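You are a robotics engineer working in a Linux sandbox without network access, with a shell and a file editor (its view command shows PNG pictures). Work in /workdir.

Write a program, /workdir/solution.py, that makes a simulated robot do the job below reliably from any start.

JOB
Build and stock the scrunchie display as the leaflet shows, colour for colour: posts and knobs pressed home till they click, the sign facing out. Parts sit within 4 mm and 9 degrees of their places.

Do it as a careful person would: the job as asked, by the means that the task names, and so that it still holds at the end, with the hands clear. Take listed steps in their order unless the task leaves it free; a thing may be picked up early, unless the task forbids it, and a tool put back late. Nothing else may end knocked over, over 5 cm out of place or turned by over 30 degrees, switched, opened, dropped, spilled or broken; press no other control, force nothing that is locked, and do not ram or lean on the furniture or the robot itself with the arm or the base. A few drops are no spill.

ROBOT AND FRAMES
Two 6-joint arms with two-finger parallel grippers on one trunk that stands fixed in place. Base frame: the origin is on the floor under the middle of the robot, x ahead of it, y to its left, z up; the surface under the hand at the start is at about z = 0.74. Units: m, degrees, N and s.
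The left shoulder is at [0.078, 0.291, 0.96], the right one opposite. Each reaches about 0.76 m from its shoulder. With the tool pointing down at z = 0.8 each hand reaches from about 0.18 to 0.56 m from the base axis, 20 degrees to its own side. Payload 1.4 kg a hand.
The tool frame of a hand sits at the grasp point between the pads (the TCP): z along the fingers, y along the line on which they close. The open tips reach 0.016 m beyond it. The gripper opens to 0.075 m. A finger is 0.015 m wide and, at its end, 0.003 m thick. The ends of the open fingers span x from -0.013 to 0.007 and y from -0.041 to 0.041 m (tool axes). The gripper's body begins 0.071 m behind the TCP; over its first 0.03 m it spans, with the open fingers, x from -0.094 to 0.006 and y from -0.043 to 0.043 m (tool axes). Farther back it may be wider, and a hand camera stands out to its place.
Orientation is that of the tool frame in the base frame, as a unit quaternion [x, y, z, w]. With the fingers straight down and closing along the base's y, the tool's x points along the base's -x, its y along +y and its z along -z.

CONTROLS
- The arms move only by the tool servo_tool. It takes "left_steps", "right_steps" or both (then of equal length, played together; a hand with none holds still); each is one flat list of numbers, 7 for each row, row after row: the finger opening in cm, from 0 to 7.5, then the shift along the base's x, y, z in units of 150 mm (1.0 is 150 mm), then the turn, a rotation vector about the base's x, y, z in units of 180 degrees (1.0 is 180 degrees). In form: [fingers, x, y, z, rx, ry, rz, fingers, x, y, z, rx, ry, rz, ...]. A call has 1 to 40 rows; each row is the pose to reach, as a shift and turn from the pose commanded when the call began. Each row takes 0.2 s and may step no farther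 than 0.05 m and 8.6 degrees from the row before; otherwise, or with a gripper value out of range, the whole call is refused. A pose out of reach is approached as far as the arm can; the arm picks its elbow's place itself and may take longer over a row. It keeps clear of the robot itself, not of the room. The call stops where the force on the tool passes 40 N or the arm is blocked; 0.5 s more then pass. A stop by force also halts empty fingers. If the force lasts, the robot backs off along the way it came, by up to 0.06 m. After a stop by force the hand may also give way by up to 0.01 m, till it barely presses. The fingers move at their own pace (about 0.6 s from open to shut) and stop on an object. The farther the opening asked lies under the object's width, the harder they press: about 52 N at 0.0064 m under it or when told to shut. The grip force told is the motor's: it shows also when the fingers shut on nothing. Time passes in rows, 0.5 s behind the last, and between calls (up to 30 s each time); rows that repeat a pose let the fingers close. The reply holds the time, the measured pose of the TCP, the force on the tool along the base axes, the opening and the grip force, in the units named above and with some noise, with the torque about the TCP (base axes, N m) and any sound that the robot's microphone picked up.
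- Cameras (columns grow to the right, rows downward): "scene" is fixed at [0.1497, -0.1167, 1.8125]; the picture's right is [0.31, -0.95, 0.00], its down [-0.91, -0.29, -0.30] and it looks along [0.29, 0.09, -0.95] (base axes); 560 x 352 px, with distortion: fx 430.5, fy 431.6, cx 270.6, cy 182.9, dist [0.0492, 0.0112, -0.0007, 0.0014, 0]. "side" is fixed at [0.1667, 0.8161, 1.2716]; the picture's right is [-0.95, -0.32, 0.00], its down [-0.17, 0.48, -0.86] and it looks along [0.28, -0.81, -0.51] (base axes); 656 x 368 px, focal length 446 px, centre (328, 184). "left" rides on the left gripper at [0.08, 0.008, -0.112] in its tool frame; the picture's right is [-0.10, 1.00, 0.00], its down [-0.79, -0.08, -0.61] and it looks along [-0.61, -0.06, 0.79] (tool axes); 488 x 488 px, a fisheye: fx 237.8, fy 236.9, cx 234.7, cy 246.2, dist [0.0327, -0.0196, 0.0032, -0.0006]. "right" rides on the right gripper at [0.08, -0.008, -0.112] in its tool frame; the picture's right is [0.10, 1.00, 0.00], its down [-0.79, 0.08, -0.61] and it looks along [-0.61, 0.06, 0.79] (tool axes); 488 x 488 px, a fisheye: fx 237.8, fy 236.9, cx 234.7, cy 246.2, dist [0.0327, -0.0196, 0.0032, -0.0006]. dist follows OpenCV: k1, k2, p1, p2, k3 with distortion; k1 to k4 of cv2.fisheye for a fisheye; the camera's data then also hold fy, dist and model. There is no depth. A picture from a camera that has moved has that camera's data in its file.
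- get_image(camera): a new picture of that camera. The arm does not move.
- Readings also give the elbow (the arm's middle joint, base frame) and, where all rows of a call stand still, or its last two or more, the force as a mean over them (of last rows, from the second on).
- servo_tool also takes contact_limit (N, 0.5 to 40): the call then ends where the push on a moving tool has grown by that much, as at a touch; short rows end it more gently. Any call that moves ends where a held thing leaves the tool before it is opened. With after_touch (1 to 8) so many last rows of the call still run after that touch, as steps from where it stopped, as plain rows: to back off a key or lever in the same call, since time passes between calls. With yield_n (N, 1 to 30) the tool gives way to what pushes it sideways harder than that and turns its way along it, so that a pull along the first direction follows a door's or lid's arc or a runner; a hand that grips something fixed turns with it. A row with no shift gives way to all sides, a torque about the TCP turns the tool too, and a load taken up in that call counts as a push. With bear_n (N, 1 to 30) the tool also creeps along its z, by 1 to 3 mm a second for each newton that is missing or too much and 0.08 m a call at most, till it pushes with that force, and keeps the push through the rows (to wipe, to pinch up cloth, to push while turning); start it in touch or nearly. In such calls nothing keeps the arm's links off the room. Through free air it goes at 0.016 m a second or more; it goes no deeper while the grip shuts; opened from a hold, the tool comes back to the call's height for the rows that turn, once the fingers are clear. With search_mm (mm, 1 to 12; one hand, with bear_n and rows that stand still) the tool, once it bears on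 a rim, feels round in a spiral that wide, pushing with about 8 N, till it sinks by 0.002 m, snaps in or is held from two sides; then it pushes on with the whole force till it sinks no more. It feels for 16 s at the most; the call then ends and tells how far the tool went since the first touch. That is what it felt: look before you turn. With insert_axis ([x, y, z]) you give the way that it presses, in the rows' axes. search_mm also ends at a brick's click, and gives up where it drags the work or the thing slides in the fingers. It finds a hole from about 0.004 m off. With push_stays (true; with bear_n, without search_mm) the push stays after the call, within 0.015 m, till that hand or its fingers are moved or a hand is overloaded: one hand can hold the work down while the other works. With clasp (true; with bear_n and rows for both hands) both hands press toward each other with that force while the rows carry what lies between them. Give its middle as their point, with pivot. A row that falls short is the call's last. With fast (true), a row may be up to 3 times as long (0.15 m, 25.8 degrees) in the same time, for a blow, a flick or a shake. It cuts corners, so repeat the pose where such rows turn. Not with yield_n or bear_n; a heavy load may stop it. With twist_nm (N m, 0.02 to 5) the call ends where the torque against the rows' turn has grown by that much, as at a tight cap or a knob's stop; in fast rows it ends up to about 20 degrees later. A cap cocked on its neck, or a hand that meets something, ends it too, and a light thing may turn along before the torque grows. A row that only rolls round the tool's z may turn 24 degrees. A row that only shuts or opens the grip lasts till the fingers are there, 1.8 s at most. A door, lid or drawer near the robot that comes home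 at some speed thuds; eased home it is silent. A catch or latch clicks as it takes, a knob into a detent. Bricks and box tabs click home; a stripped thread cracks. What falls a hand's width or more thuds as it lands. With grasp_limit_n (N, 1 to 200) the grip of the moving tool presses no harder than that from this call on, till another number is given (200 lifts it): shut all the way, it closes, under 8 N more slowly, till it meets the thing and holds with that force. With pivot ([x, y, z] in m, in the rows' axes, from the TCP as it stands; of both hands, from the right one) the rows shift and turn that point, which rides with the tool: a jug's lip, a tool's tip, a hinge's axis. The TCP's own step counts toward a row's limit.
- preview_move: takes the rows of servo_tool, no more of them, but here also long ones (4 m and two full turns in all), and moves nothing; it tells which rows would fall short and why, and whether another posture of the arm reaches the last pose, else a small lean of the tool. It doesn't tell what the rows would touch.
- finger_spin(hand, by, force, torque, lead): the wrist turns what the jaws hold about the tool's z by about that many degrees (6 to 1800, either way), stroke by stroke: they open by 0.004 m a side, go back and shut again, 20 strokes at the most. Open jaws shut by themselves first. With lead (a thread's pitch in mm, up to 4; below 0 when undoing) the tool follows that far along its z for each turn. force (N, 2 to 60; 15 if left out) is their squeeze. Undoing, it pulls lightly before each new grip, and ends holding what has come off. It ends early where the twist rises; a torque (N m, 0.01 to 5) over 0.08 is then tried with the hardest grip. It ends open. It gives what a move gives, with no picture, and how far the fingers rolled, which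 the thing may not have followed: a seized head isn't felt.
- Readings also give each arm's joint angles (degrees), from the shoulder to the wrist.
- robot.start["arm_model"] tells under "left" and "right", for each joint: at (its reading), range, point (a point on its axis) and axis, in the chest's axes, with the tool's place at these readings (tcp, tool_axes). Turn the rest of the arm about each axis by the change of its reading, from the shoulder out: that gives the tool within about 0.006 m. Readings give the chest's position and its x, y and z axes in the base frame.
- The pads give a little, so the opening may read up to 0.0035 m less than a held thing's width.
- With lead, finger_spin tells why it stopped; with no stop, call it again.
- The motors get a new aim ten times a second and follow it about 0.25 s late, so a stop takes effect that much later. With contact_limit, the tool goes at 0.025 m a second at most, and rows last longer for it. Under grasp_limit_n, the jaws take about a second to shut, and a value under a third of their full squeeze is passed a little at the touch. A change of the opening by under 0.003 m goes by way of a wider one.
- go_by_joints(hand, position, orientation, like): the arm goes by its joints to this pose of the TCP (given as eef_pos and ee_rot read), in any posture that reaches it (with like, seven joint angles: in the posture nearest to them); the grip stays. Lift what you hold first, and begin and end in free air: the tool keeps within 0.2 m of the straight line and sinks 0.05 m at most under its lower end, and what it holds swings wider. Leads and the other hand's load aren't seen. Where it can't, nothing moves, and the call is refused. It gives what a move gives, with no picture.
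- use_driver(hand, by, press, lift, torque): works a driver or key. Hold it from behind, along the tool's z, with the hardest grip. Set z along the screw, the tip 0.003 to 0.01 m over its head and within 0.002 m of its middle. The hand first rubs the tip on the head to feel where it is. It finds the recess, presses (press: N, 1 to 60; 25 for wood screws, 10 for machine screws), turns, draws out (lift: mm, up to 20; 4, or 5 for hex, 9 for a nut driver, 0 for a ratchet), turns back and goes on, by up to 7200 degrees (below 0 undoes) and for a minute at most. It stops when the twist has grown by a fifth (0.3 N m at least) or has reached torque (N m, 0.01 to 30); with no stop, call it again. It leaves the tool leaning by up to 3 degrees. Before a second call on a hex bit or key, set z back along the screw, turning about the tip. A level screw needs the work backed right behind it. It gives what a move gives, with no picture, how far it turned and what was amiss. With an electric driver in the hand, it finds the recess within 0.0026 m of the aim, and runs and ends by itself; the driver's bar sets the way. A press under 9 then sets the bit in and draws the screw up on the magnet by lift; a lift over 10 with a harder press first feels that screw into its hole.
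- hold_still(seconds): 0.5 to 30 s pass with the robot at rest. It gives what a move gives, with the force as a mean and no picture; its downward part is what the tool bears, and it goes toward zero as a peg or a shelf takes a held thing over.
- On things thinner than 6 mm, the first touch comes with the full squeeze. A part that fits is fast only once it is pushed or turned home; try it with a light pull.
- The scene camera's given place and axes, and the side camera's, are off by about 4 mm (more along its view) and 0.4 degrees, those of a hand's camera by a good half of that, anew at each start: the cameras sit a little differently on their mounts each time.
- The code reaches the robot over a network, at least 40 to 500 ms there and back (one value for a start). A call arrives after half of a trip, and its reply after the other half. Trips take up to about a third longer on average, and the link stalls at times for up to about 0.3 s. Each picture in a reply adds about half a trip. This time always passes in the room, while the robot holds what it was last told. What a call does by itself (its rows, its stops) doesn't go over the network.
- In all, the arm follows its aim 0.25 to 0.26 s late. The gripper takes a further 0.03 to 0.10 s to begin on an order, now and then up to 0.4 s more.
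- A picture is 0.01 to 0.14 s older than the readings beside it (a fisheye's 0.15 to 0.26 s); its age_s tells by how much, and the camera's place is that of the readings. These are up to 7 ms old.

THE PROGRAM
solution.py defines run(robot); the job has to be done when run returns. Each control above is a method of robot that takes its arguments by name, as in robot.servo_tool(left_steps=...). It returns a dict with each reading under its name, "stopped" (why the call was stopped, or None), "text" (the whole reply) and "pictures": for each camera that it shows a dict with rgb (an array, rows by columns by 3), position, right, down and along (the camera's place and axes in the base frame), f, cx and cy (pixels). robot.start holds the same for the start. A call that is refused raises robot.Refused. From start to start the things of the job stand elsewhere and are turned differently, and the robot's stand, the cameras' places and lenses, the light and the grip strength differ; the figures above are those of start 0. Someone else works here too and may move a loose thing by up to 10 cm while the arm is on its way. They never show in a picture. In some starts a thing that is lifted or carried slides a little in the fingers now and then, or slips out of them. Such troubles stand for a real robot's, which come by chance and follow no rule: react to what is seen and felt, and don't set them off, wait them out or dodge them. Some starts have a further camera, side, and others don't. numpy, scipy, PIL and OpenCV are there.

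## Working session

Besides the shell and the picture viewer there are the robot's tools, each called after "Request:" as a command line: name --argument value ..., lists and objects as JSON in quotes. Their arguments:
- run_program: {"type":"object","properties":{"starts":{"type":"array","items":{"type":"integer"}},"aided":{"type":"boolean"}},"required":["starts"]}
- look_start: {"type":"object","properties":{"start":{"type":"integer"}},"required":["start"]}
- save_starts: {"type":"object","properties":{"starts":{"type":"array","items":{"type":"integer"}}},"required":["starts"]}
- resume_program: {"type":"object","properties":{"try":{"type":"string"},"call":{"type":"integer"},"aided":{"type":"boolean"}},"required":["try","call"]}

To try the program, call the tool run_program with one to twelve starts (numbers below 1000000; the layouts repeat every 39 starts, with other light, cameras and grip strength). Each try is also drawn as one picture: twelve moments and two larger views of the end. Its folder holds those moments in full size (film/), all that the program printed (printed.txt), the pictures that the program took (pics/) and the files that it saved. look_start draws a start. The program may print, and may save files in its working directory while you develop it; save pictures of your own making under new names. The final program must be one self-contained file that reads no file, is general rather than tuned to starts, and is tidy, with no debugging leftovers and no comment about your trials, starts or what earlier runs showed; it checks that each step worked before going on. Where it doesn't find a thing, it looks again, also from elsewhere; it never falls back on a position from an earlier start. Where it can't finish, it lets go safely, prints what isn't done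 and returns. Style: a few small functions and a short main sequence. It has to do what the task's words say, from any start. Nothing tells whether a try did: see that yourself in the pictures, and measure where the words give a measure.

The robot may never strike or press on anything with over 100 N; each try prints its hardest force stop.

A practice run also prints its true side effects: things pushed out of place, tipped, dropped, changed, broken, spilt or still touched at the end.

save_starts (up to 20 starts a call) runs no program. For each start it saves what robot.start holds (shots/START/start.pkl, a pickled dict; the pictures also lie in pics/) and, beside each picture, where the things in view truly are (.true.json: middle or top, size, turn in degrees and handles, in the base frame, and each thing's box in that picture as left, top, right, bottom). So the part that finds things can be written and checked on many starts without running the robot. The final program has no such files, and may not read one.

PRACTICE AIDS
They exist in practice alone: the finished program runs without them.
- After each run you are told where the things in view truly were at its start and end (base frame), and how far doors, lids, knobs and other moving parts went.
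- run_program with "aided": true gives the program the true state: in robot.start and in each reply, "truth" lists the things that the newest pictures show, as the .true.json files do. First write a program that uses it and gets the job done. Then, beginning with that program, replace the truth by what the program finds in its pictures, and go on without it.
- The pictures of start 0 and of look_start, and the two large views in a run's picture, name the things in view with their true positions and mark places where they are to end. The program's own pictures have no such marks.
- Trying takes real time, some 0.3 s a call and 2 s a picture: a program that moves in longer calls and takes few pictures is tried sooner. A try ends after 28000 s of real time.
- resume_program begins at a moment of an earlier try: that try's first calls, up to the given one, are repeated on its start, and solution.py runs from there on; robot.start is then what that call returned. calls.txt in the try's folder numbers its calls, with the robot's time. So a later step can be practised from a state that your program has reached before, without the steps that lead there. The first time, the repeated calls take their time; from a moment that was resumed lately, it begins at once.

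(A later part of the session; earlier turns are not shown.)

```bash
cd /workdir; cat src/e2_watch.py src/d2_find.py
```

```text
# ---------------------------------------------------------------- keeping track of the things

NEAR_HALF = dict(centre=(0.43, 0), half=(0.31, 0.68))


def resting_pose(world, kind, point):
    """How a loose part lies at this place: on the mat, on the table or, for a ring, leaning on the mat's edge."""
    mat = world.where(world.one("mat"))
    aside = place(inverse(mat), point)[1]
    beyond = abs(aside) - MAT_HALF[1]
    if kind == "knob":
        return pose([*point[:2], (MAT_Z if beyond < 0.003 else TABLE_Z) + KNOB_HALF])
    lean = np.interp(beyond, [-0.005, 0.004, 0.012, 0.022, 0.03], [0, 29, 22, 16, 0])
    height = np.interp(beyond, [0, 0.022, 0.03], [MAT_Z, TABLE_Z + 0.005, TABLE_Z]) + RING_HALF
    return pose([*point[:2], height], mat[:3, :3] @ turn(X, -np.sign(aside) * lean))


def loose_parts(world):
    return [thing for thing in world.things if thing.kind in ("ring", "knob") and not thing.parent]


def sightings(world, view):
    """The rings and knobs in a view that are no piece of something else, the surest first."""
    taken = [(*thing.solid(world.where(thing)), 0.01) for thing in world.things
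             if thing.kind in ("rack", "holder", "clutter", "plinth") or thing.kind == "sign" and not thing.held]
    found = []
    for sure, point, kind, label in sorted(find_rings(view) + find_knobs(view), key=lambda seen: -seen[0]):
        if all(distance_to(point, *shape) > gap for *shape, gap in taken):
            taken.append((pose(point), HALF_SIZES[kind], True, HALF_SIZES["knob"][0] - 0.005))
            found.append((sure, point, kind, label))
    return found


def notice(world, name, picture, certain=None, **region):
    """Brings the list of loose rings and knobs up to date with what a picture shows; one may be certain to be there."""
    view, known = PlanView(world, name, picture, MAT_Z + 0.009, **region), loose_parts(world)
    for sure, point, kind, label in sightings(world, view):
        sight = point - world.camera(name, picture)[:3, 3]
        point = point + sight / sight[2] * (resting_pose(world, kind, point)[2, 3] - point[2])
        same = [thing for thing in known if thing.kind == kind and np.linalg.norm((world.where(thing)[:3, 3] - point)[:2]) < 0.025]
        thing = same[0] if same else world.add(kind, pose(point), spread(0), label)
        if same:
            known.remove(thing)
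        off = np.linalg.norm((world.where(thing)[:3, 3] - point)[:2])
        if not same or sure > thing.sure / 2 and off > (0.006 if thing is certain and kind == "ring" else 0.012):
            world.put(thing, resting_pose(world, kind, point), spread(0.004, 0.001))
            thing.maybe_lying = kind == "knob"
        if sure > thing.sure:
            thing.sure, thing.label = sure, label
    for thing in known:
        middle = world.where(thing)[:3, 3]
        in_view = view.at(view.shows * view.on_table, middle + spokes(12) * (thing.half[0] + 0.014)).min() > 0.99
        if in_view and thing is not certain and view.at(view.bare, middle + spokes(12) * thing.half[0] * 0.65).mean() > 0.5:
            world.remove(thing)


def picture_from(world, name):
    world.call("hold_still", seconds=0.5)
    return world.call("get_image", camera=name)["pictures"][name]


def look(world, arm, *things):
    """Takes a picture with the hand's camera and refines the estimates of the arm and of these things."""
    picture = picture_from(world, arm.name)
    world.belief.restart((arm.name, "wobble"), spread(0.0008, 0.0008, 0.2, 0.2))
    world.match(arm.name, picture, [None, *world.all("mat"), *world.all("plinth"), *world.all("rack")])
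    if things:
        world.match(arm.name, picture, things)
    return picture


def look_from(world, arm, tool, *things):
    make_room(world, arm)
    travel(world, arm, tool)
    if arm.grip < WIDEST:
        set_grip(world, arm, WIDEST)
    return look(world, arm, *things)


def overview(world):
    for arm in world.arms.values():
        park(world, arm)
    return picture_from(world, "scene")


def views(world):
    """Pictures of the table: from above first and then, while more are asked for, from each hand."""
    yield "scene", overview(world)
    for arm in world.arms.values():
        for x, y in ((0.3, 0.05), (0.5, 0.1), (0.55, 0.38), (0.3, 0.35)):
            yield arm.name, look_from(world, arm, vantage(world, arm, np.array([x, y * arm.side, MAT_Z]), 0.93))
        park(world, arm)


def find_fixtures(world):
    """Finds the mat, the plinth, the rack and what stands beside the mat."""
    for thing in list(world.things):
        world.remove(thing)
    mat = world.add("mat", pose([0.6, 0, MAT_Z - MAT_HALF[2]]), spread(0))
    for name, picture in views(world):
        mat_fit, frame = find_mat(PlanView(world, name, picture, MAT_Z, **NEAR_HALF))
        if mat_fit > 0.7:
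            world.put(mat, shifted(frame, -MAT_HALF * Z), spread(0.01, 0, 1.5))
            plinth_fit, frame = find_plinth(PlanView(world, name, picture, PLINTH_Z, **NEAR_HALF))
            if plinth_fit > 0.4:
                break
    else:
        raise Setback("the mat and the plinth are not to be seen")
    world.match(name, picture, [mat, world.add("plinth", shifted(frame, -PLINTH_HALF * Z), spread(0.01, 0, 3))])
    rack = world.add("rack", world.where(mat) @ RACK_ON_MAT, spread(0.005, 0, 1))
    world.add("sign", SIGN_BY_RACK, spread(0.001, 0.0005, 0.5, 0.5), parent=rack)
    world.add("holder", shifted(SIGN_BY_RACK, (SIGN_SUNK - SIGN_HALF - HOLDER_HALF) * Z), spread(0), parent=rack)
    for frame, half in find_clutter(PlanView(world, name, picture, TABLE_Z + 0.01)):
        world.add("clutter", frame, spread(0), half=half)
    notice(world, name, picture)


def survey(world):
    """Looks over the table from above for things that have been moved."""
    picture, plinth = overview(world), world.one("plinth")
    fit, frame = find_plinth(PlanView(world, "scene", picture, PLINTH_Z, **NEAR_HALF))
    frame, known = shifted(frame, -PLINTH_HALF * Z), world.where(plinth)
    if fit > 0.4 and apart(frame, known) > 0.015:
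        world.put(plinth, frame @ pose(rotation=turn(Z, 180 * (frame[:3, 0] @ known[:3, 0] < 0))), spread(0.01, 0, 3))
        world.match("scene", picture, [plinth])
        world.belief.loosen(plinth, spread(0.002, 0, 1))
    notice(world, "scene", picture)


def viewpoints(world, arm, point, heights, swing=0):
    """Tool poses at these heights from which the hand's camera has a point in the middle of its picture, and how
    awkward each is. The wish is to be swung aside by swing from the direction in which the arm reaches for it."""
    heading = np.degrees(np.arctan2(*(point - arm_base(arm.side))[1::-1]))
    heights, swings, tilts = lattice(heights, range(-150, 151, 10), range(0, 41, 10)).reshape(-1, 3).T
    rotations = tool_rotation(heading + swings, tilts)
    sight = rotations @ unit(np.array([-0.3, 0, 1]))
    tools = pose(point - sight * ((point[2] - heights) / sight[:, 2])[:, None], rotations)
    joints, spare = arm.joints_for(tools)
    room = gaps(world, arm, joints, WIDEST).min(1)
    cramped = np.maximum(12 - spare, 0) + 1000 * np.maximum(0.035 - room, 0) + 100 * ((spare < 4) | (room < 0.012))
    return tools, cramped + 25 * behind_stand(point - RING_R * X, tools @ arm.mount) + abs(swings - swing) / 6 + tilts / 15


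def vantage(world, arm, point, height, swing=0):
    tools, awkward = viewpoints(world, arm, point, height + np.array([0, 0.04, 0.08]), swing)
    return tools[np.argmin(awkward + 100 * tools[:, 2, 3])]


def face_view(world, arm, sign):
    """A tool pose from which the hand's camera sees as much as it can of one of the sign's faces."""
    frame = world.where(sign)
    tools, awkward = viewpoints(world, arm, frame[:3, 3], (0.84, 0.87, 0.9, 0.93, 0.96))
    eyes = (tools @ arm.mount)[:, :3, 3]
    rays = np.linspace(place(frame, lattice((-1, -0.5, 0.5, 1), [0], (0, 1)).reshape(-1, 1, 3) * SIGN_HALF), eyes, 30)[2:]
    free = np.all([distance_to(rays, *shape) > 0 for *shape, _ in solids(world)], (0, 1))
    sight = eyes - frame[:3, 3]
    shown = free.mean(0) * np.minimum(abs(unit(sight) @ frame[:3, 1]), 0.6)
    return tools[np.argmin(awkward - 100 * shown + 40 * np.linalg.norm(sight, axis=1))]


def find_hole(picture, camera, centre):
    """How much darker than the base round it a lying knob's hole shows at best, and the knob's yaw for that."""
    yaws, tips = lattice(np.arange(0, 360, 5), np.arange(80, 121, 8)).reshape(-1, 2).T
    frames = pose(centre, turn(Z, yaws) @ turn(Y, tips))
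    base = np.vstack([spokes(12) * 0.002, spokes(12) * 0.0068]) - KNOB_HALF * Z
    light = sample(tints_of(picture), project(picture, camera, place(frames, base)))[..., 2]
    depth = np.sort(light[:, 12:], 1)[:, :3].mean(1) - light[:, :12].mean(1)
    depth *= frames[:, :3, 2] @ unit(centre - camera[:3, 3]) > 0.35
    return depth.max(), yaws[depth.argmax()]


def look_round(world, knob):
    """Looks at a knob from all sides: if its hole shows, it lies on its side."""
    arm, finds = world.arms["left" if world.where(knob)[1, 3] > 0 else "right"], []
    for swing in (-110, -40, 40, 110):
        world.belief.loosen(knob, spread(0.003, 0.0005))
        picture = look_from(world, arm, vantage(world, arm, world.where(knob)[:3, 3], 0.81, swing), knob)
        finds.append(find_hole(picture, arm.camera(), world.where(knob)[:3, 3]))
    (depth, yaw), knob.maybe_lying = max(finds), False
    if depth > 0.4:
        world.put(knob, pose(world.where(knob)[:3, 3], turn(Z, yaw) @ turn(Y, KNOB_TIP)), spread(0.001, 0.001))


def tell_posts(world, arm, picture):
    """For each seat of the rack and each length of post: how far up the seat's post has the colour of its foot."""
    rack, camera, heights = world.where(world.one("rack")), arm.camera(), np.arange(0.005, 0.09, 0.001)
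    across = unit(np.cross(Z, place(inverse(rack), camera[:3, 3])))
    shafts = lattice(RACK_SEATS, [0], heights + RACK_HALF[2])[:, :, None] + np.outer([-0.0055, 0, 0.0055], across)
    pixels = project(picture, camera, place(rack, shafts)).reshape(len(RACK_SEATS), -1, 2)
    tints = sample(tints_of(picture), pixels).reshape(shafts.shape)
    shows = sample(world.hidden(arm.name, picture), pixels, 1).reshape(shafts.shape[:-1]) == 0
    foot = np.median(tints[:, heights < 0.04], 1, keepdims=True)
    wood = np.mean((ramp(np.linalg.norm((tints - foot) / [0.1, 0.04, 0.3], axis=-1), 2, 1) - 0.5) * shows, -1)
    return np.stack([wood[:, heights < length - TENON - PEG].sum(1) for length in POST_LENGTH.values()], 1)


def get_bearings(world):
    """Each hand looks at the mat, the plinth and the rack, to learn where it truly is and which post stands where."""
    mat, plinth, rack = (world.where(world.one(kind)) for kind in ("mat", "plinth", "rack"))
    votes = 0
    for arm in world.arms.values():
        for point, height, swing in ((place(mat, [-0.13, 0.17 * arm.side, 0]), 0.96, 0), (plinth[:3, 3], 0.94, 30 * arm.side),
                                     (plinth[:3, 3], 0.92, -30 * arm.side), (rack[:3, 3] + 0.07 * Z, 0.93, 25 * arm.side)):
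            picture = look_from(world, arm, vantage(world, arm, point, height, swing))
        votes = votes + tell_posts(world, arm, picture)
        park(world, arm)
    order = max(permutations(range(3)), key=lambda order: votes[range(3), order].sum())
    for x, k in zip(RACK_SEATS, order):
        world.add("post", pose([x, 0, RACK_HALF[2]]), spread(0.001, 0.0005, 0, 0.5), list(POST_LENGTH)[k], world.one("rack"))
    survey(world)


# ---------------------------------------------------------------- finding things

# Colours as warmth, greenness and brightness (logarithms), counted from the mat's colour in the same picture.
TINT = np.array([[1, 0, -1], [-0.5, 1, -0.5], [1 / 3, 1 / 3, 1 / 3]], np.float32)
RING_TINTS = {"pink": (0.36, -0.24, -0.25), "gold": (1.05, 0.24, -0.48), "green": (0.32, 0.1, -0.75),
              "cream": (0.21, -0.01, -0.08), "teal": (-1.0, 0.4, -0.6), "red": (1.1, -0.7, -0.9)}
WALNUT, PALE_WOOD = (0.48, -0.075, -0.8), (0.44, 0.02, -0.1)
CELL = 0.002


def ramp(values, low, high):
    return np.float32(np.clip((values - low) / (high - low), 0, 1))


def tints_of(picture):
    return np.log(picture["rgb"].astype(np.float32) + 12) @ TINT.T


def unlike(tints, tint, shade=0.3):
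    """Distance between colours; about 1 is the spread of one material under changing light."""
    tint = np.float32(tint)
    return np.linalg.norm((tints - tint) / (np.float32([0.1, 0.04, shade]) + 0.15 * abs(tint)), axis=-1)


def lattice(*axes):
    return np.stack(np.meshgrid(*axes, indexing="ij"), -1).squeeze()


class PlanView:
    """A picture redrawn as seen from above, for what lies at the given height."""

    def __init__(self, world, name, picture, height, centre=(0.5, 0), half=(0.4, 0.72)):
        camera, mat = world.camera(name, picture), world.where(world.one("mat"))
        hidden, tints = world.hidden(name, picture), tints_of(picture)
        page = lattice([-1], *[np.linspace(-1, 1, 6)] * 2).reshape(-1, 3) * LEAFLET_HALF
        cover(hidden, project(picture, camera, place(mat @ LEAFLET_ON_MAT, page)))
        pixels = project(picture, camera, place(mat, lattice(np.linspace(-1, 0.25, 60), np.linspace(-1, 1, 120), [1]) * MAT_HALF))
        seen = sample(tints, pixels)[sample(hidden, pixels, 1) == 0]
        seen = seen[seen[:, 0] <= np.median(seen[:, 0])]
        tints -= np.median(seen[seen[:, 2] >= np.median(seen[:, 2])], 0)

        self.points = lattice(*[np.arange(mid - reach, mid + reach, CELL) for mid, reach in zip(centre, half)], [height])
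        pixels, local = project(picture, camera, self.points), place(inverse(mat), self.points)
        self.tints = sample(tints, pixels)
        self.shows = np.float32((sample(hidden, pixels, 1) == 0) & ~behind_stand(self.points, camera))
        self.on_mat = np.all(abs(local[..., :2]) < MAT_HALF[:2], -1)
        self.on_table = (local[..., 0] > -MAT_HALF[0] - 0.015) & (unit(camera[:3, 3] - self.points)[..., 2] > 0.6)
        self.bare = ramp(np.where(self.on_mat, unlike(self.tints, (0, 0, -0.15), 0.5), unlike(self.tints, PALE_WOOD, 0.5)), 2, 1.2)

    def at(self, image, points):
        return sample(image, (points[None, :, 1::-1] - self.points[0, 0, 1::-1]) / CELL)[0]

    def likeness(self, tint):
        return ramp(unlike(self.tints, tint), 2.2, 1.2)

    def around(self, image, radius, count=16):
        """For every cell, the values on a circle round it."""
        return np.stack([cv2.warpAffine(image, np.float32([[1, 0, -y], [0, 1, -x]]), image.shape[1::-1])
                         for x, y, _ in spokes(count) * radius / CELL])

    def peaks(self, score, least, radius):
        """The scores and cells, best first, where the score peaks and a thing of this radius is in full view."""
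        whole = cv2.erode(self.shows, np.ones((int(1.6 * radius / CELL) | 1,) * 2)) * self.on_table
        score = cv2.GaussianBlur(score, (0, 0), 1.0)
        top = (score > least) & (whole > 0) & (score >= cv2.dilate(score, np.ones((int(2 * radius / CELL) | 1,) * 2)))
        return sorted(((score[cell], cell) for cell in zip(*np.nonzero(top))), reverse=True)

    def best_pose(self, score, patches, yaws):
        """Where, and how well, a pattern of weighted rectangles (centre, half sizes, weight) fits a score."""
        reach = max(np.linalg.norm(np.abs(centre) + half) for centre, half, _ in patches) // CELL + 1
        cells, fits = lattice(*[np.arange(-reach, reach + 1) * CELL] * 2), []
        for yaw in yaws:
            masks = [np.all(abs(cells @ turn(Z, yaw)[:2, :2] - centre) < half, -1) for centre, half, _ in patches]
            kernel = np.float32(sum(patch[2] * mask / mask.sum() for patch, mask in zip(patches, masks)))
            fit = cv2.filter2D((score - 0.5) * self.shows, -1, kernel, borderType=cv2.BORDER_CONSTANT)
            fits.append((fit.max(), pose(self.points.reshape(-1, 3)[fit.argmax()], turn(Z, yaw))))
        return max(fits, key=lambda entry: entry[0])


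def block_pattern(half, rim):
    """A rectangle against the band round it; a perfect fit scores 1."""
    inner, outer = np.prod(half[:2]), np.prod(half[:2] + rim)
    return [((0, 0), half[:2], 1 + inner / (outer - inner)), ((0, 0), half[:2] + rim, -outer / (outer - inner))]


def find_mat(view):
    """The mat lies along the table's near edge: wood beside it, and none on it or beyond that edge."""
    near, side = MAT_HALF[:2]
    patches = [(RACK_ON_MAT[:2, 3], RACK_HALF[1::-1], 0.6)]
    for way in (1, -1):
        patches += [((0.12 - near, way * (side + 0.015)), (0.13, 0.015), 0.5), ((0.12 - near, way * (side - 0.015)), (0.13, 0.015), -0.5),
                    ((0.02 - near, way * (side + 0.04)), (0.03, 0.04), 0.25), ((-0.04 - near, way * (side + 0.04)), (0.03, 0.04), -0.25),
                    (RACK_ON_MAT[:2, 3] + [0.028 * way, 0], (0.01, RACK_HALF[0]), -0.3)]
    wood = ramp(view.tints[..., 0], 0.18, 0.32) * ramp(view.tints[..., 2], -0.7, -0.4)
    return view.best_pose(wood, patches, np.arange(-6, 6.1, 1.5))


def find_plinth(view):
    """The plinth is the large block of dark wood; its slot and holes tell its front from its back."""
    fit, frame = view.best_pose(view.likeness(WALNUT), block_pattern(PLINTH_HALF, 0.015), np.arange(0, 180, 4))
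    dark = np.array([[x, HOLE_Y, 0] for x in HOLE_X.values()] + [[x, SLOT_Y, 0] for x in np.linspace(-0.035, 0.035, 5)])
    depth = cv2.erode(view.tints[..., 2], np.ones((5, 5)))
    return fit, min((frame, frame @ pose(rotation=turn(Z, 180))), key=lambda way: view.at(depth, place(way, dark)).sum())


def find_rings(view):
    """Scrunchies: pleats all the way round, one colour, a hole, and bare ground about them."""
    slopes = np.dstack([cv2.Sobel(view.tints[..., 2], -1, *order, scale=1 / 8) for order in ((0, 1), (1, 0))])
    pleats = abs(np.einsum("kijc,kc->kij", view.around(slopes, 0.0175, 36), np.float32(np.cross(Z, spokes(36))[:, :2])))
    pleats = np.sort(pleats.reshape(6, 6, *view.shows.shape).mean(1), 0)[:3].mean(0)
    weights = np.float32([1, 2.5, 0.5])
    soft = cv2.GaussianBlur(view.tints, (0, 0), 1.0) * weights
    tube = view.around(soft, 0.018)
    tint = tube.mean(0)
    mottle = np.linalg.norm((tube - tint)[..., :2], axis=-1).mean(0)
    rim = np.sort(np.linalg.norm(view.around(soft, 0.034) - tint, axis=-1), 0)[2:8].mean(0)
    score = np.sqrt(pleats) * (rim + 0.3 * np.linalg.norm(soft - tint, axis=-1)) / (mottle + 0.1)
    misfits = np.stack([unlike(tint / weights, known) for known in RING_TINTS.values()], -1)
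    score *= ramp(view.around(view.bare, 0.038).mean(0), 0.3, 0.75) * ramp(misfits.min(-1), 3, 1.5)
    return [(sure, view.points[cell], "ring", list(RING_TINTS)[misfits[cell].argmin()])
            for sure, cell in view.peaks(score, 0.2, RING_R)]


def find_knobs(view):
    """Knobs: small round patches of dark wood that stand out from the ground on every side."""
    soft = cv2.GaussianBlur(view.tints, (0, 0), 1.0)
    inside = view.around(soft, 0.007).mean(0)
    outside = view.around(soft, 0.02)
    rim = np.sort(outside[..., 2] - inside[..., 2] + abs(outside[..., 0] - inside[..., 0]), 0)[1:6].mean(0)
    score = ramp(rim, 0.1, 0.7) * view.around(view.likeness(WALNUT), 0.0095).mean(0)
    score *= ramp(view.around(view.bare, 0.022).mean(0), 0.3, 0.7)
    return [(sure, view.points[cell], "knob", None) for sure, cell in view.peaks(score, 0.3, KNOB_R)]


def find_clutter(view):
    """Poses and half sizes of the larger things that stand on the table beside the mat."""
    other = np.uint8((view.bare < 0.5) & (view.shows > 0) & view.on_table & ~view.on_mat)
    other = cv2.morphologyEx(cv2.morphologyEx(other, cv2.MORPH_CLOSE, np.ones((5, 5))), cv2.MORPH_OPEN, np.ones((29, 29)))
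    boxes = [cv2.minAreaRect(shape) for shape in cv2.findContours(other, cv2.RETR_EXTERNAL, cv2.CHAIN_APPROX_SIMPLE)[0]]
    return [(pose(view.points[round(row), round(column)] * [1, 1, 0] + TABLE_Z * Z, turn(Z, -angle)),
             np.array([long * CELL / 2, wide * CELL / 2, 0.025])) for (column, row), (wide, long), angle in boxes]
```

```bash
cd /workdir; cat src/a_geom.py; cat dev/t30.py; cat dev/full.py; cat dev/ed.py
```

```text
import re
from collections import namedtuple
from itertools import permutations, product

import cv2
import numpy as np
from scipy.ndimage import gaussian_filter1d
from scipy.spatial.transform import Rotation

HANDS, WIDEST = {"left": 1, "right": -1}, 0.075
X, Y, Z = np.eye(3)

# Measures of the parts (m). Every thing has its own frame, with z up when it stands as it should.
TABLE_Z, MAT_Z, PLINTH_Z = 0.740, 0.752, 0.780
MAT_HALF = np.array([0.29, 0.361, 0.006])
PLINTH_HALF = np.array([0.125, 0.055, 0.014])
HOLE_X = {"short": -0.08, "tall": 0.0, "medium": 0.08}
HOLE_Y, HOLE_R = 0.016, 0.006
SLOT_Y, SLOT_HALF = -0.0373, np.array([0.046, 0.003, 0.0])
RACK_HALF = np.array([0.085, 0.018, 0.01])
SIGN_HALF = np.array([0.045, 0.0025, 0.0225])
HOLDER_HALF, SIGN_SUNK = np.array([0.027, 0.012, 0.008]), 0.0105
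POST_LENGTH = {"short": 0.072, "medium": 0.0915, "tall": 0.111}
POST_R, TENON_R, TENON, PEG_R, PEG = 0.008, 0.0057, 0.018, 0.004, 0.009
RING_R, RING_TUBE, RING_HALF = 0.0262, 0.009, 0.0097
KNOB_R, KNOB_HALF = 0.0135, 0.012
HALF_SIZES = {"mat": MAT_HALF, "plinth": PLINTH_HALF, "rack": RACK_HALF, "sign": SIGN_HALF, "holder": HOLDER_HALF,
              "ring": np.array([RING_R, RING_R, RING_HALF]), "knob": np.array([KNOB_R, KNOB_R, KNOB_HALF])}
PARTS = ("post", "ring", "knob", "sign")


# ---------------------------------------------------------------- poses and cameras

def unit(v):
    return v / (np.linalg.norm(v, axis=-1, keepdims=True) + 1e-12)


def turn(axis, degrees):
    """Rotation matrices; axis and angle may be stacks."""
    angle = np.radians(np.asarray(degrees, float))[..., None, None]
    k = np.cross(np.eye(3), axis[..., None, :])
    return np.eye(3) + np.sin(angle) * k + (1 - np.cos(angle)) * (k @ k)


def pose(position=(0, 0, 0), rotation=np.eye(3)):
    """4 x 4 poses; position and rotation may be stacks."""
    position = np.asarray(position, float)
    out = np.zeros(np.broadcast_shapes(position.shape[:-1], rotation.shape[:-2]) + (4, 4))
    out[..., :3, :3], out[..., :3, 3], out[..., 3, 3] = rotation, position, 1
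    return out


def place(frame, points):
    return np.asarray(points, float) @ np.swapaxes(frame[..., :3, :3], -1, -2) + (
        frame[..., None, :3, 3] if frame.ndim > 2 else frame[:3, 3])


def inverse(frame):
    return np.linalg.inv(frame)


def nudged(frame, twist):
    """The pose shifted by twist[:3] and turned about its own origin by twist[3:], in the outer axes."""
    spin = turn(unit(twist[..., 3:]), np.degrees(np.linalg.norm(twist[..., 3:], axis=-1)))
    return pose(frame[..., :3, 3] + twist[..., :3], spin @ frame[..., :3, :3])


def twist_between(a, b):
    return np.r_[b[:3, 3] - a[:3, 3], Rotation.from_matrix(b[:3, :3] @ a[:3, :3].T).as_rotvec()]


def shifted(frame, shift):
    return pose(shift) @ frame


def apart(a, b):
    return np.linalg.norm(a[:3, 3] - b[:3, 3])


def camera_pose(picture):
    axes = np.array([picture["right"], picture["down"], picture["along"]], float).T
    return pose(picture["position"], Rotation.from_matrix(axes).as_matrix())


def project(picture, camera, points):
    """Pixels of points, for a picture taken from the pose camera."""
    x, y, z = np.moveaxis((points - camera[:3, 3]) @ camera[:3, :3], -1, 0)
    k = picture.get("dist", np.zeros(5))
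    if picture.get("model") == "fisheye":
        r = np.hypot(x, y) + 1e-12
        angle = np.minimum(np.arctan2(r, z), 1.7)
        scale = angle * np.polyval([k[3], k[2], k[1], k[0], 1], angle ** 2) / r
        u, v = x * scale, y * scale
    else:
        x, y = x / np.maximum(z, 1e-3), y / np.maximum(z, 1e-3)
        r2 = np.minimum(x * x + y * y, 1.5)
        scale = np.polyval([k[4], k[1], k[0], 1], r2)
        u = x * scale + 2 * k[2] * x * y + k[3] * (r2 + 2 * x * x)
        v = y * scale + 2 * k[3] * x * y + k[2] * (r2 + 2 * y * y)
    return np.stack([picture["f"] * u + picture["cx"], picture.get("fy", picture["f"]) * v + picture["cy"]], -1)


def sample(image, pixels, outside=0):
    pixels = np.clip(pixels, -9, 9999).astype(np.float32)
    return cv2.remap(image, pixels[..., 0], pixels[..., 1], cv2.INTER_LINEAR, borderValue=outside)


def cover(mask, pixels):
    cv2.fillConvexPoly(mask, cv2.convexHull(pixels.round().astype(np.int32)), 1)


# ---------------------------------------------------------------- the arms' kinematics

UPPER_ARM, FOREARM, ELBOW_BEND = 0.264, 0.2523, 13.76
WRIST_LINK, TCP_FROM_WRIST = 0.074, np.array([0.044, 0.0, 0.1663])
HAND_CENTRE = np.array([-0.035, 0.0, -0.1])
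JOINT_LOW = np.array([-148, -88, ELBOW_BEND, -88, 2, -118])
JOINT_HIGH = np.array([173, 118, 175, 88, 178, 118])
FRICTION = np.array([0.13, 0.42, 0.38, 0.38, 0.24, 0.22])
STAND_CENTRE, STAND_HALF = np.array([0.044, 0, 0.827]), np.array([0.12, 0.435, 0.03])
STAND = pose(STAND_CENTRE), STAND_HALF, False


def behind_stand(points, camera):
    """Whether the robot's stand, which overhangs the table, hides these points."""
    (front, _, top), (x, _, z) = STAND_CENTRE + STAND_HALF, np.moveaxis(points, -1, 0)
    return x + np.clip((top - z) / (camera[..., 2, 3] - z), 0, 1) * (camera[..., 0, 3] - x) < front


def arm_base(side):
    return np.array([0.06, 0.3 * side, 0.96])


def forward(side, joints):
    """Tool poses for joint angles (degrees), with a point on each joint's axis and that axis."""
    chain = [(0 * X, -side * Z, 0), (0.02 * X, Y, 0), (UPPER_ARM * Z, Y, ELBOW_BEND), (FOREARM * Z, Y, -ELBOW_BEND),
             (WRIST_LINK * Z, -side * X, 90), (0 * X, -side * Z, 0)]
    frame, points, axes = pose(arm_base(side)), [], []
    for k, (link, axis, zero) in enumerate(chain):
        frame = frame @ pose(link, turn(axis, joints[..., k] - zero))
        points.append(frame[..., :3, 3])
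        axes.append(frame[..., :3, :3] @ axis)
    return frame @ pose(TCP_FROM_WRIST), np.stack(points, -2), np.stack(axes, -2)


def joints_for(side, tool):
    """Joint angles for tool poses, and the degrees to spare at the tightest joint (negative: out of reach)."""
    rotation = tool[..., :3, :3]
    wrist = tool[..., :3, 3] - rotation @ TCP_FROM_WRIST - arm_base(side)
    heading = np.degrees(np.arctan2(wrist[..., 1], wrist[..., 0]))
    local = turn(Z, -heading) @ rotation
    pitch = np.arctan2(local[..., 0, 2], local[..., 2, 2]) % (2 * np.pi)
    lean = np.degrees(np.arcsin(np.clip(-local[..., 1, 2], -1, 1)))
    roll = np.degrees(np.arctan2(local[..., 1, 0], local[..., 1, 1]))
    out = np.hypot(wrist[..., 0], wrist[..., 1]) - 0.02 - WRIST_LINK * np.sin(pitch)
    up = wrist[..., 2] - WRIST_LINK * np.cos(pitch)
    cosine = (out ** 2 + up ** 2 - UPPER_ARM ** 2 - FOREARM ** 2) / (2 * UPPER_ARM * FOREARM)
    bend = np.arccos(np.clip(cosine, -1, 1))
    shoulder = np.degrees(np.arctan2(out, up) - np.arctan2(FOREARM * np.sin(bend), UPPER_ARM + FOREARM * np.cos(bend)))
    elbow = np.degrees(bend) + ELBOW_BEND
    joints = np.stack([-side * heading, shoulder, elbow, np.degrees(pitch) - shoulder - elbow,
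                       90 - side * lean, -side * roll], -1)
    return joints, spare_of(joints) - 50 * np.maximum(cosine - 1, 0)


def spare_of(joints):
    """Degrees left to the nearest limit; a nearly straight elbow counts as one."""
    spare = np.minimum(joints - JOINT_LOW, JOINT_HIGH - joints)
    return np.minimum(spare.min(-1), (joints[..., 2] - ELBOW_BEND) / 2 - 5)


def tool_rotation(yaw, tilt):
    """Fingers down, leaning forward by tilt, with the camera behind them when looking along yaw."""
    return turn(Z, yaw) @ turn(Y, 180 - np.asarray(tilt, float))
# feasibility of direct plans on every layout, from the truth
from dbg import *
import sys,time
from multiprocessing import Pool
def job(s):
    class F: start=geo.start(s)
    w=World(F); from_truth(w,geo.truth(s)); pl=w.one('plinth'); out=[]; t0=time.time()
    pic=F.start['pictures']['scene']
    for fr,h in find_clutter(PlanView(w,'scene',pic,0.75)): w.add('clutter',fr,spread(0),half=h)
    for kind,label,post,seat in steps():
        C=[t for t in w.all(kind,label) if not t.fitted]
        if not C: continue
        goal=w.where(pl)@seat; rise=entry(kind,post,seat)+0.02
        for leg in range(2):
            m=plan_move(w,C,goal,rise); t=m.thing; h=m.hold
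            tilt=np.degrees(np.arctan2(-h[2,0],-h[2,2]))
            if not np.isfinite(m.cost): out.append(f"**{kind}{np.round(w.where(t)[:2,3],2)}**"); break
            if m.goal is goal:
                if m.cost>13: out.append(f"{kind[0]}{m.cost:.0f}{m.arm.name[0]}{tilt:.0f}")
                break
            out.append(f"relay-{kind[0]}{m.cost:.0f}"); w.put(t,m.goal,spread(0.001))
        w.put(t,seat,spread(0.0005),pl)
    return f"{s}: "+' '.join(out)+f' t{time.time()-t0:.0f}'
with Pool(2) as p:
    for o in p.map(job,[int(a) for a in sys.argv[1:]] or range(39)): print(o)
import sys; sys.path.insert(0,'/workdir/dev')
import harness
def run(robot): harness.go(robot,None,5)
def sub(f,a,b):
    p='/workdir/src/'+f; s=open(p).read(); assert s.count(a)==1,(f,a[:60],s.count(a)); open(p,'w').write(s.replace(a,b))
def between(f,a,b,new):
    p='/workdir/src/'+f; s=open(p).read(); i=s.index(a); j=s.index(b,i+1) if b else len(s); open(p,'w').write(s[:i]+new+s[j:])
```

```bash
cd /workdir; cat src/b_vision.py src/c_world.py
```

```text
# ---------------------------------------------------------------- outlines of the things

# How the logarithm of R, G and B changes from the inside of an edge to its outside.
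ANY, BRIGHTER, WARMER = np.zeros(3), np.ones(3) / 3, np.array([3.0, -1.8, -1.2])
FINGER_FRONT = np.array([[0.0076, 0.0018, 0.0121], [0.0076, 0.0064, -0.0141], [0.0076, 0.0204, -0.0477]])
FINGER_BACK = np.array([[-0.0179, 0, 0], [-0.038, 0, -0.032]])
FINGER_ROOT = np.array([[0.007, 0.027, -0.062], [0.007, -0.002, -0.062], [-0.005, 0, 0.016]])


def edge(points, along, outward, cue, slack=0.0):
    """Rows of: point, direction along the edge, outward direction, colour cue, looseness of the model."""
    return np.hstack([np.broadcast_to(part, (len(points), np.size(part) if np.ndim(part) < 2 else 3))
                      for part in (points, along, outward, cue, slack)])


def line(a, b, outward, cue, step, slack=0.0):
    count = max(1, round(np.linalg.norm(b - a) / step))
    return edge(a + (np.arange(count)[:, None] + 0.5) / count * (b - a), unit(b - a), outward, cue, slack)


def spokes(count):
    return turn(Z, np.arange(count) * 360 / count) @ X


def rectangle(centre, half, step, cue_for):
    """The four sides of a level rectangle; cue_for(a point of a side, its outward direction) gives the cue."""
    sides = [(centre + out * half, np.cross(Z, out) * half, out) for out in (X, -X, Y, -Y)]
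    return [line(mid - arm, mid + arm, out, cue_for(mid, out), step) for mid, arm, out in sides]


def mat_outline(eye):
    rows = np.vstack(rectangle(0 * Z, MAT_HALF, 0.008, lambda mid, out: WARMER))
    rows[:, 2] = np.where(np.sum((eye - rows[:, :3]) * rows[:, 6:9], 1) > 0, -1, 1) * MAT_HALF[2]
    return [rows[(rows[:, 6] < 0.5) | (abs(rows[:, 1]) > 0.27)]]


def block_outline(half, eye):
    """The top of a wooden block: warmer than the mat behind it, brighter than its own sides."""
    return rectangle(half * Z, half, 0.005, lambda mid, out: -BRIGHTER if (eye - mid) @ out > 0 else -WARMER)


def plinth_outline(eye, open_holes, open_slot):
    top, ring = PLINTH_HALF * Z, spokes(12)
    rows = block_outline(PLINTH_HALF, eye)
    rows += [edge(top + [HOLE_X[name], HOLE_Y, 0] + HOLE_R * ring, np.cross(Z, ring), ring, BRIGHTER)
             for name in open_holes]
    return rows + rectangle(top + SLOT_Y * Y, SLOT_HALF, 0.004, lambda mid, out: BRIGHTER) * open_slot


def rod_outline(low, high, radius, eye, step):
    across = unit(np.cross(Z, eye))
    return [line(low * Z + out * radius, high * Z + out * radius, out, ANY, step) for out in (across, -across)]


def rim_outline(height, radius, eye, end):
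    """The half of a rod's upper (end 1) or lower (end -1) rim that shows against the background."""
    ring = spokes(16)
    ring = ring[ring @ unit(eye * [1, 1, 0]) * end * np.sign(eye[2] - height) < -0.3]
    return [edge(height * Z + radius * ring, np.cross(Z, ring), ring, ANY, 0.0003)]


def post_outline(length, eye, free_tenon):
    """A post's origin is the middle of the shoulder above its tenon."""
    top = length - TENON
    rows = rod_outline(0.002, top - PEG - 0.002, POST_R, eye, 0.003) + rod_outline(top - 0.004, top, PEG_R, eye, 0.002)
    rows += rim_outline(top - 0.0005, PEG_R, eye, 1) + rim_outline(0, POST_R, eye, -1)
    if free_tenon:
        rows += rod_outline(-TENON + 0.002, -0.006, TENON_R, eye, 0.002) + rim_outline(-TENON + 0.001, TENON_R, eye, -1)
    return rows


def ring_outline(eye):
    ring = spokes(48)
    core, along = ring * (RING_R - RING_TUBE), np.cross(Z, ring)
    out = unit(np.cross(along, eye - core))
    out *= np.sign(np.sum(out * ring, 1))[:, None]
    return [edge(core + out * [RING_TUBE, RING_TUBE, RING_HALF + 0.0005], along, out, ANY, 0.0011)]


def knob_outline(eye):
    view = unit(eye)
    side = unit(np.cross(view, X + 0.01 * Y))
    out = spokes(40)[:, :2] @ [side, np.cross(view, side)]
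    points = KNOB_R * (out + view * KNOB_R / np.linalg.norm(eye))
    return [edge(points, np.cross(view, out), out, ANY, 0.0002)[abs(points[:, 2]) < KNOB_HALF - 0.002]]


def sign_outline(eye, sunk):
    """The edges between a face that shows and one that does not; sunk is how much of the foot is hidden."""
    rows = []
    for a, b in ((X, Y), (X, Z), (Y, Z)):
        arm = np.cross(a, b) * SIGN_HALF
        for face, other in [(i * a, j * b) for i in (1, -1) for j in (1, -1)]:
            mid = (face + other) * SIGN_HALF
            if ((eye - mid) @ face > 0) != ((eye - mid) @ other > 0):
                rows.append(line(mid - arm, mid + arm, face + other, ANY, 0.003))
    return [part[part[:, 2] >= sunk - SIGN_HALF[2]] for part in rows]


def finger_outline(opening):
    rows = []
    for side in (1, -1):
        tip, knee, hip = (FINGER_FRONT + Y * opening / 2) * [1, side, 1]
        back = (FINGER_BACK + Y * opening / 2) * [1, side, 1]
        rows += [line(tip, knee, side * Y, BRIGHTER, 0.003), line(knee, hip, side * Y, BRIGHTER, 0.003),
                 line(*back, -side * Y, BRIGHTER, 0.005), line(tip - side * 0.0015 * Y, tip, X + Z, BRIGHTER, 0.0005)]
    return rows


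# ---------------------------------------------------------------- matching outlines with a picture

def find_edges(picture, hidden, pixels, normals, cues, reach):
    """Colour steps along the normal of each pixel: their distances from it, and how well each fits the cue (0 to 1)."""
    steps = np.arange(-reach - 3, reach + 4)
    rays = pixels[:, None] + steps[:, None] * normals[:, None]
    across, rgb = normals[:, None, ::-1] * [1, -1], picture["rgb"].astype(np.float32)
    colour = sum(sample(rgb, rays + k * across) for k in (-1, 0, 1)) / 3
    size = np.linalg.norm(gaussian_filter1d(colour, 0.8, axis=1, order=1), axis=2)
    slope = gaussian_filter1d(np.log(colour + 12), 1.0, axis=1, order=1)
    grey = slope.mean(2)
    fit = np.where(cues.any(1)[:, None], np.einsum("nsc,nc->ns", slope, cues),
                   np.hypot(0.6 * grey, 2.5 * np.linalg.norm(slope - grey[..., None], axis=2)))
    before, here, after = size[:, :-2], size[:, 1:-1], size[:, 2:]
    distance = steps[1:-1] + 0.5 * (before - after) / np.minimum(before - 2 * here + after, -1e-6)
    clear = cv2.dilate(sample(hidden, rays, 1), np.ones((1, 5)))[:, 1:-1] == 0
    peak = (here > before) & (here >= after) & clear
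    return np.where(peak, distance, 0), np.clip((fit[:, 1:-1] - 0.02) / 0.08, 0, 1) * peak, clear[:, reach + 2]


def settle(jacobian, covariance, distance, strength, floor, step, narrowing):
    """Pairs edge points with colour steps, from the prior's range down to the pixel.
    Returns the evidence (vector and information matrix) and how well each point is matched."""
    leeway = narrowing * np.sqrt(np.sum(jacobian @ covariance * jacobian, 1))
    for share in (1.2, 0.9, 0.7, 0.5, 0.35, 0.25, 0.17, 0.12, 0.08, 0.04, 0, 0):
        sigma = np.hypot(share * leeway, floor)
        near = strength * np.exp(-0.5 * ((distance - (jacobian @ step)[:, None]) / sigma[:, None]) ** 2)
        total = near.sum(1)
        support = total / (total + 0.15)
        target, weight = np.sum(near * distance, 1) / (total + 1e-9), support / (2.5 * sigma ** 2)
        evidence, information = jacobian.T @ (weight * target), jacobian.T @ (jacobian * weight[:, None])
        step = np.linalg.solve(np.eye(len(step)) + covariance @ information, covariance @ evidence)
    return evidence, information, support


class Belief:
    """One Gaussian over named blocks of unknowns."""

    def __init__(self):
        self.index, self.mean, self.covariance = {}, np.zeros(0), np.zeros((0, 0))

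    def __getitem__(self, name):
        return self.mean[self.index[name]]

    def restart(self, name, sd):
        if name not in self.index:
            self.index[name] = len(self.mean) + np.arange(len(sd))
            self.mean, self.covariance = np.pad(self.mean, (0, len(sd))), np.pad(self.covariance, (0, len(sd)))
        rows = self.index[name]
        self.mean[rows] = self.covariance[rows] = self.covariance[:, rows] = 0
        self.loosen(name, sd)

    def loosen(self, name, sd):
        """sd: a deviation for each unknown, or a matrix whose rows are independent ways to be off."""
        ways = np.diag(sd) if np.ndim(sd) == 1 else sd
        self.covariance[np.ix_(self.index[name], self.index[name])] += ways.T @ ways

    def forget(self, name):
        keep = np.setdiff1d(np.arange(len(self.mean)), self.index.pop(name))
        self.mean, self.covariance = self.mean[keep], self.covariance[np.ix_(keep, keep)]
        self.index = {key: np.searchsorted(keep, rows) for key, rows in self.index.items()}

    def gain(self, rows, information):
        prior = self.covariance[np.ix_(rows, rows)]
        return self.covariance[:, rows] @ np.linalg.inv(np.eye(len(rows)) + information @ prior)


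def spread(shift, lift=0.0, spin=0.0, tip=0.0):
    """Deviations of a pose: level shift and lift (m), spin about z and tip (degrees)."""
    return np.r_[shift, shift, lift, np.radians([tip, tip, spin])]


# ---------------------------------------------------------------- what the robot knows

class Thing:
    """A part or fixture. Its pose is counted from its parent: the arm or the thing that holds it, else the base."""

    def __init__(self, kind, label, half):
        self.kind, self.label, self.half = kind, label, half
        self.frame, self.parent = None, None
        self.sure = self.support = self.in_view = 0.0
        self.maybe_lying = kind == "knob"

    @property
    def held(self):
        return isinstance(self.parent, Arm)

    @property
    def fitted(self):
        return isinstance(self.parent, Thing) and self.parent.kind == "plinth"

    def solid(self, frame):
        """The thing as a box or a cylinder: its pose, half sizes and whether it is round."""
        if self.kind == "post":
            half = POST_LENGTH[self.label] / 2
            return frame @ pose((half - TENON) * Z), np.array([POST_R, POST_R, half]), True
        return frame, self.half, self.kind in ("ring", "knob")

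    def corners(self, frame):
        frame, half, is_round = self.solid(frame)
        level = spokes(12) if is_round else np.array([X + Y, X - Y, Y - X, -X - Y])
        return place(frame, np.vstack([level + Z, level - Z]) * half)


class Arm:
    """An arm's readings, and where its tool and camera truly are, by the errors estimated so far."""

    def __init__(self, name, belief, start):
        self.name, self.side, self.belief = name, HANDS[name], belief
        self.joints, self.play, self.grip = None, np.zeros(6), WIDEST
        self.read(start)
        self.command, self.mount = self.read_tool, inverse(self.read_tool) @ camera_pose(start["pictures"][name])
        errors = {"zero": np.radians([1.2, 1.2, 1.5, 3, 2.5, 3]), "sag": np.radians([0, 1.5, 1.5, 4, 4, 4]),
                  "backlash": np.radians([0.15] * 6), "base": spread(0.012, 0.008, 0, 0.9), "wobble": np.zeros(6),
                  "tool": spread(0.0015, 0.002, 0.3, 0.3), "mount": spread(0.003, 0.003, 0.25, 0.25)}
        for key, sd in errors.items():
            belief.restart((name, key), sd)

    def read(self, reply):
        self.opening = reply[self.name + "_width"]
        self.read_tool = pose(reply[self.name + "_eef_pos"], Rotation.from_quat(reply[self.name + "_ee_rot"]).as_matrix())
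        joints = joints_for(self.side, self.read_tool)[0]
        self.play, self.joints = self.play if self.joints is None else self.play_at(joints), joints

    def play_at(self, joints):
        """On which side of its backlash each joint will rest (-1 to 1) at these readings."""
        change = joints - self.joints
        return np.clip(self.play + np.sign(change) * np.maximum(abs(change) - 0.1, 0) / 0.2, -1, 1)

    def error(self, key):
        return self.belief[self.name, key]

    def joint_terms(self, joints):
        """The factors by which each kind of error turns the joints away from their readings."""
        tool, points, axes = forward(self.side, joints)
        weight = -np.cross(axes, place(tool, [HAND_CENTRE]) - points)[..., 2]
        return {"zero": 1, "sag": weight, "backlash": self.play_at(joints)}

    def offsets(self, joints):
        return np.degrees(sum(self.error(key) * factor for key, factor in self.joint_terms(joints).items()))

    def frames(self):
        """What stands before and after the ideal arm: its displaced mounting, and its displaced fingers."""
        base = pose(arm_base(self.side))
        return nudged(base, self.error("base")) @ inverse(base), nudged(pose(), self.error("tool"))

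    def tools_at(self, joints):
        before, after = self.frames()
        return nudged(before @ forward(self.side, joints + self.offsets(joints))[0] @ after, self.error("wobble"))

    def joints_for(self, tools):
        """The readings at which the tool truly has these poses, and the degrees that the joints have to spare."""
        before, after = self.frames()
        true, spare = joints_for(self.side, inverse(before) @ nudged(tools, -self.error("wobble")) @ inverse(after))
        joints = true - self.offsets(true - self.offsets(true))
        return joints, np.minimum(spare + 1, spare_of(joints))

    def tool(self):
        return self.tools_at(self.joints)

    def camera(self):
        return self.tool() @ nudged(self.mount, self.error("mount"))

    def tool_terms(self):
        """How each block of unknowns shifts and turns the tool."""
        tool, points, axes = forward(self.side, self.joints + self.offsets(self.joints))
        jacobian = np.hstack([np.cross(axes, tool[:3, 3] - points), axes]).T
        terms = {key: jacobian * factor for key, factor in self.joint_terms(self.joints).items()}
        terms.update(base=np.eye(6), tool=np.kron(np.eye(2), tool[:3, :3]), wobble=np.eye(6))
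        terms["base"][:3, 3:] = np.cross(np.eye(3), tool[:3, 3] - arm_base(self.side)).T
        return {(self.name, key): block for key, block in terms.items()}


class World:
    """The poses of the things and the errors of the arms and cameras, estimated together from the pictures."""

    def __init__(self, robot):
        self.robot, self.things, self.belief, self.clicked = robot, [], Belief(), False
        self.arms = {name: Arm(name, self.belief, robot.start) for name in HANDS}
        self.belief.restart("scene", spread(0.005, 0.007, 0.5, 0.5))

    def call(self, control, **arguments):
        reply = getattr(self.robot, control)(**arguments)
        for sound in re.findall("snap|pop", str(reply.get("heard"))):
            self.clicked = sound == "snap"
        if "left_eef_pos" in reply:
            for arm in self.arms.values():
                arm.read(reply)
        return reply

    def add(self, kind, frame, sd, label=None, parent=None, half=None):
        thing = Thing(kind, label, HALF_SIZES.get(kind, half))
        self.things.append(thing)
        self.belief.restart((thing, "swell"), [1.0])
        self.put(thing, frame, sd, parent)
        return thing

    def put(self, thing, frame, sd, parent=None):
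        thing.frame, thing.parent = frame, parent
        self.belief.restart(thing, np.zeros(6))
        self.belief.loosen(thing, sd)

    def remove(self, thing):
        self.things.remove(thing)
        self.belief.forget(thing)
        self.belief.forget((thing, "swell"))

    def own_pose(self, thing):
        return nudged(thing.frame, self.belief[thing])

    def where(self, thing):
        """The pose in the base frame of a thing, or of an arm's tool."""
        if isinstance(thing, Thing):
            return self.where(thing.parent) @ self.own_pose(thing)
        return thing.tool() if thing else pose()

    def load(self, arm):
        return next((thing for thing in self.things if thing.parent is arm), None)

    def all(self, kind, label=None):
        return [thing for thing in self.things if thing.kind == kind and label in (None, thing.label)]

    def one(self, kind, label=None):
        return self.all(kind, label)[0]

    def outline(self, thing, eye):
        if thing.kind == "plinth":
            filled = [post.label for post in self.all("post") if post.fitted]
            return plinth_outline(eye, [name for name in HOLE_X if name not in filled],
                                  not any(sign.fitted for sign in self.all("sign")))
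        if thing.kind == "post":
            return post_outline(POST_LENGTH[thing.label], eye, thing.held)
        if thing.kind == "sign":
            return sign_outline(eye, 0 if thing.held else 0.012)
        if thing.kind == "rack":
            return block_outline(RACK_HALF, eye)
        return {"mat": mat_outline, "ring": ring_outline, "knob": knob_outline}[thing.kind](eye)

    def camera(self, name, picture):
        """Where the camera truly stood for this picture, which must be from the present moment."""
        return self.arms[name].camera() if name in HANDS else nudged(camera_pose(picture), self.belief[name])

    def hidden(self, name, picture, with_fingers=True):
        """The pixels outside the lens's circle or behind the robot."""
        mask = np.zeros(picture["rgb"].shape[:2], np.float32)
        if name in HANDS:
            rows, columns = np.indices(mask.shape)
            mask[np.hypot(columns - picture["cx"], rows - picture["cy"]) > 1.09 * picture["f"]] = 1
            arm = self.arms[name]
            camera, half = inverse(arm.tool()) @ arm.camera(), arm.opening / 2
            finger = np.vstack([FINGER_FRONT, FINGER_BACK, FINGER_ROOT]) + half * Y
            shapes = [np.array([[x, y, z] for x, z in ((0.007, -0.062), (-0.01, -0.16), (-0.05, -0.07))
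                                for y in (-half - 0.025, half + 0.025)])]
            for shape in shapes + [finger, finger * [1, -1, 1]] * with_fingers:
                cover(mask, project(picture, camera, shape))
        else:
            ball = 0.06 * np.vstack([spokes(8), Z, -Z])
            for arm in self.arms.values():
                links = np.vstack([forward(arm.side, arm.joints)[1][:5], place(arm.tool(), [-0.1 * Z - 0.03 * X, -0.03 * Z]),
                                   arm.camera()[:3, 3]])
                for link in zip(links, links[1:]):
                    cover(mask, project(picture, camera_pose(picture), np.vstack([end + ball for end in link])))
        return cv2.dilate(mask, np.ones((3, 3)))

    def masks(self, name, picture, things):
        """For each of these things, the pixels in which the robot or another thing may stand before it."""
        camera, robot = self.camera(name, picture), self.hidden(name, picture)
        corners = {thing: thing.corners(self.where(thing)) for thing in self.things}
        depths = {thing: np.linalg.norm(points - camera[:3, 3], axis=1) for thing, points in corners.items()}
        shapes = {thing: project(picture, camera, points) for thing, points in corners.items()
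                  if thing.kind in PARTS and np.min((points - camera[:3, 3]) @ camera[:3, 2]) > 0}
        masks = [robot.copy() if thing else self.hidden(name, picture, False) for thing in things]
        for thing, mask in zip(things, masks):
            for other, shape in shapes.items():
                if other is not thing and (depths[other].mean() < depths[thing].max() if thing else other.held):
                    cover(mask, shape)
        return masks

    def edge_terms(self, name, picture, thing):
        """For a thing's edge points (thing None: the fingers): pixels, normals, colour cues, looseness and,
        for each block of unknowns, how it moves the points along their normals."""
        camera, arm = self.camera(name, picture), self.arms.get(name)
        frame = self.where(thing or arm)
        rows = np.vstack(self.outline(thing, place(inverse(frame), camera[:3, 3])) if thing
                         else finger_outline(arm.opening))
        points = place(frame, rows[:, :3])
        pixels = project(picture, camera, points)
        slopes = np.stack([project(picture, camera, points + 1e-5 * axis) - pixels for axis in (X, Y, Z)], 1) / 1e-5
        along, outward = (np.einsum("ni,nij->nj", rows[:, k:k + 3] @ frame[:3, :3].T, slopes) for k in (3, 6))
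        normals = unit(along[:, ::-1] * [1, -1])
        normals *= np.sign(np.sum(normals * outward, 1))[:, None]
        pull = np.einsum("nij,nj->ni", slopes, normals)
        pixels[behind_stand(points, camera)] = -99

        def about(origin, axes=pose()):
            return np.hstack([pull, np.cross(points - origin[:3, 3], pull)]) @ np.kron(np.eye(2), axes[:3, :3])

        terms = {(name, "mount"): -about(camera, arm.tool())} if arm else {name: -about(camera)}
        if thing:
            terms[thing, "swell"] = np.hypot(0.3, 0.0002 * np.linalg.norm(pull, axis=1))[:, None]
            terms[thing] = about(frame, self.where(thing.parent))
            if isinstance(thing.parent, Thing):
                terms[thing.parent] = about(self.where(thing.parent))
            if arm and not thing.held:
                terms.update({key: -about(arm.tool()) @ block for key, block in arm.tool_terms().items()})
        return pixels, normals, rows[:, 9:12], np.hypot(0.7, rows[:, 12] * np.linalg.norm(pull, axis=1)), terms

    def match(self, name, picture, things):
        """Updates all the estimates from one picture of these things (None among them: the fingers)."""
        for thing in filter(None, things):
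            self.belief.restart((thing, "swell"), [1.0])
        belief, start = self.belief, self.belief.mean.copy()
        for narrowing in (1.0, 0.06):
            found = []
            for thing, mask in zip(things, self.masks(name, picture, things)):
                pixels, normals, cues, floor, terms = self.edge_terms(name, picture, thing)
                jacobian = np.zeros((len(pixels), len(belief.mean)))
                for key, block in terms.items():
                    jacobian[:, belief.index[key]] = block
                distance, strength, clear = find_edges(picture, mask, pixels, normals, cues, 30)
                done = jacobian @ (belief.mean - start) - (terms[thing, "swell"] @ belief[thing, "swell"] if thing else 0)
                found.append((jacobian, distance + done[:, None], strength, floor, clear))
            jacobian, distance, strength, floor, clear = map(np.concatenate, zip(*found))
            columns = np.flatnonzero(jacobian.any(0))
            evidence, information, support = settle(jacobian[:, columns], belief.covariance[np.ix_(columns, columns)],
                                                    distance, strength, floor, (belief.mean - start)[columns], narrowing)
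            gain = belief.gain(columns, information)
            belief.mean = start + gain @ evidence
        belief.covariance = belief.covariance - gain @ information @ belief.covariance[columns]
        belief.covariance = (belief.covariance + belief.covariance.T) / 2
        cuts = np.cumsum([len(part[0]) for part in found])[:-1]
        for thing, share, shows in zip(things, np.split(support, cuts), np.split(clear, cuts)):
            if thing:
                thing.support, thing.in_view = share[shows].sum() / max(shows.sum(), 1), shows.mean()
```

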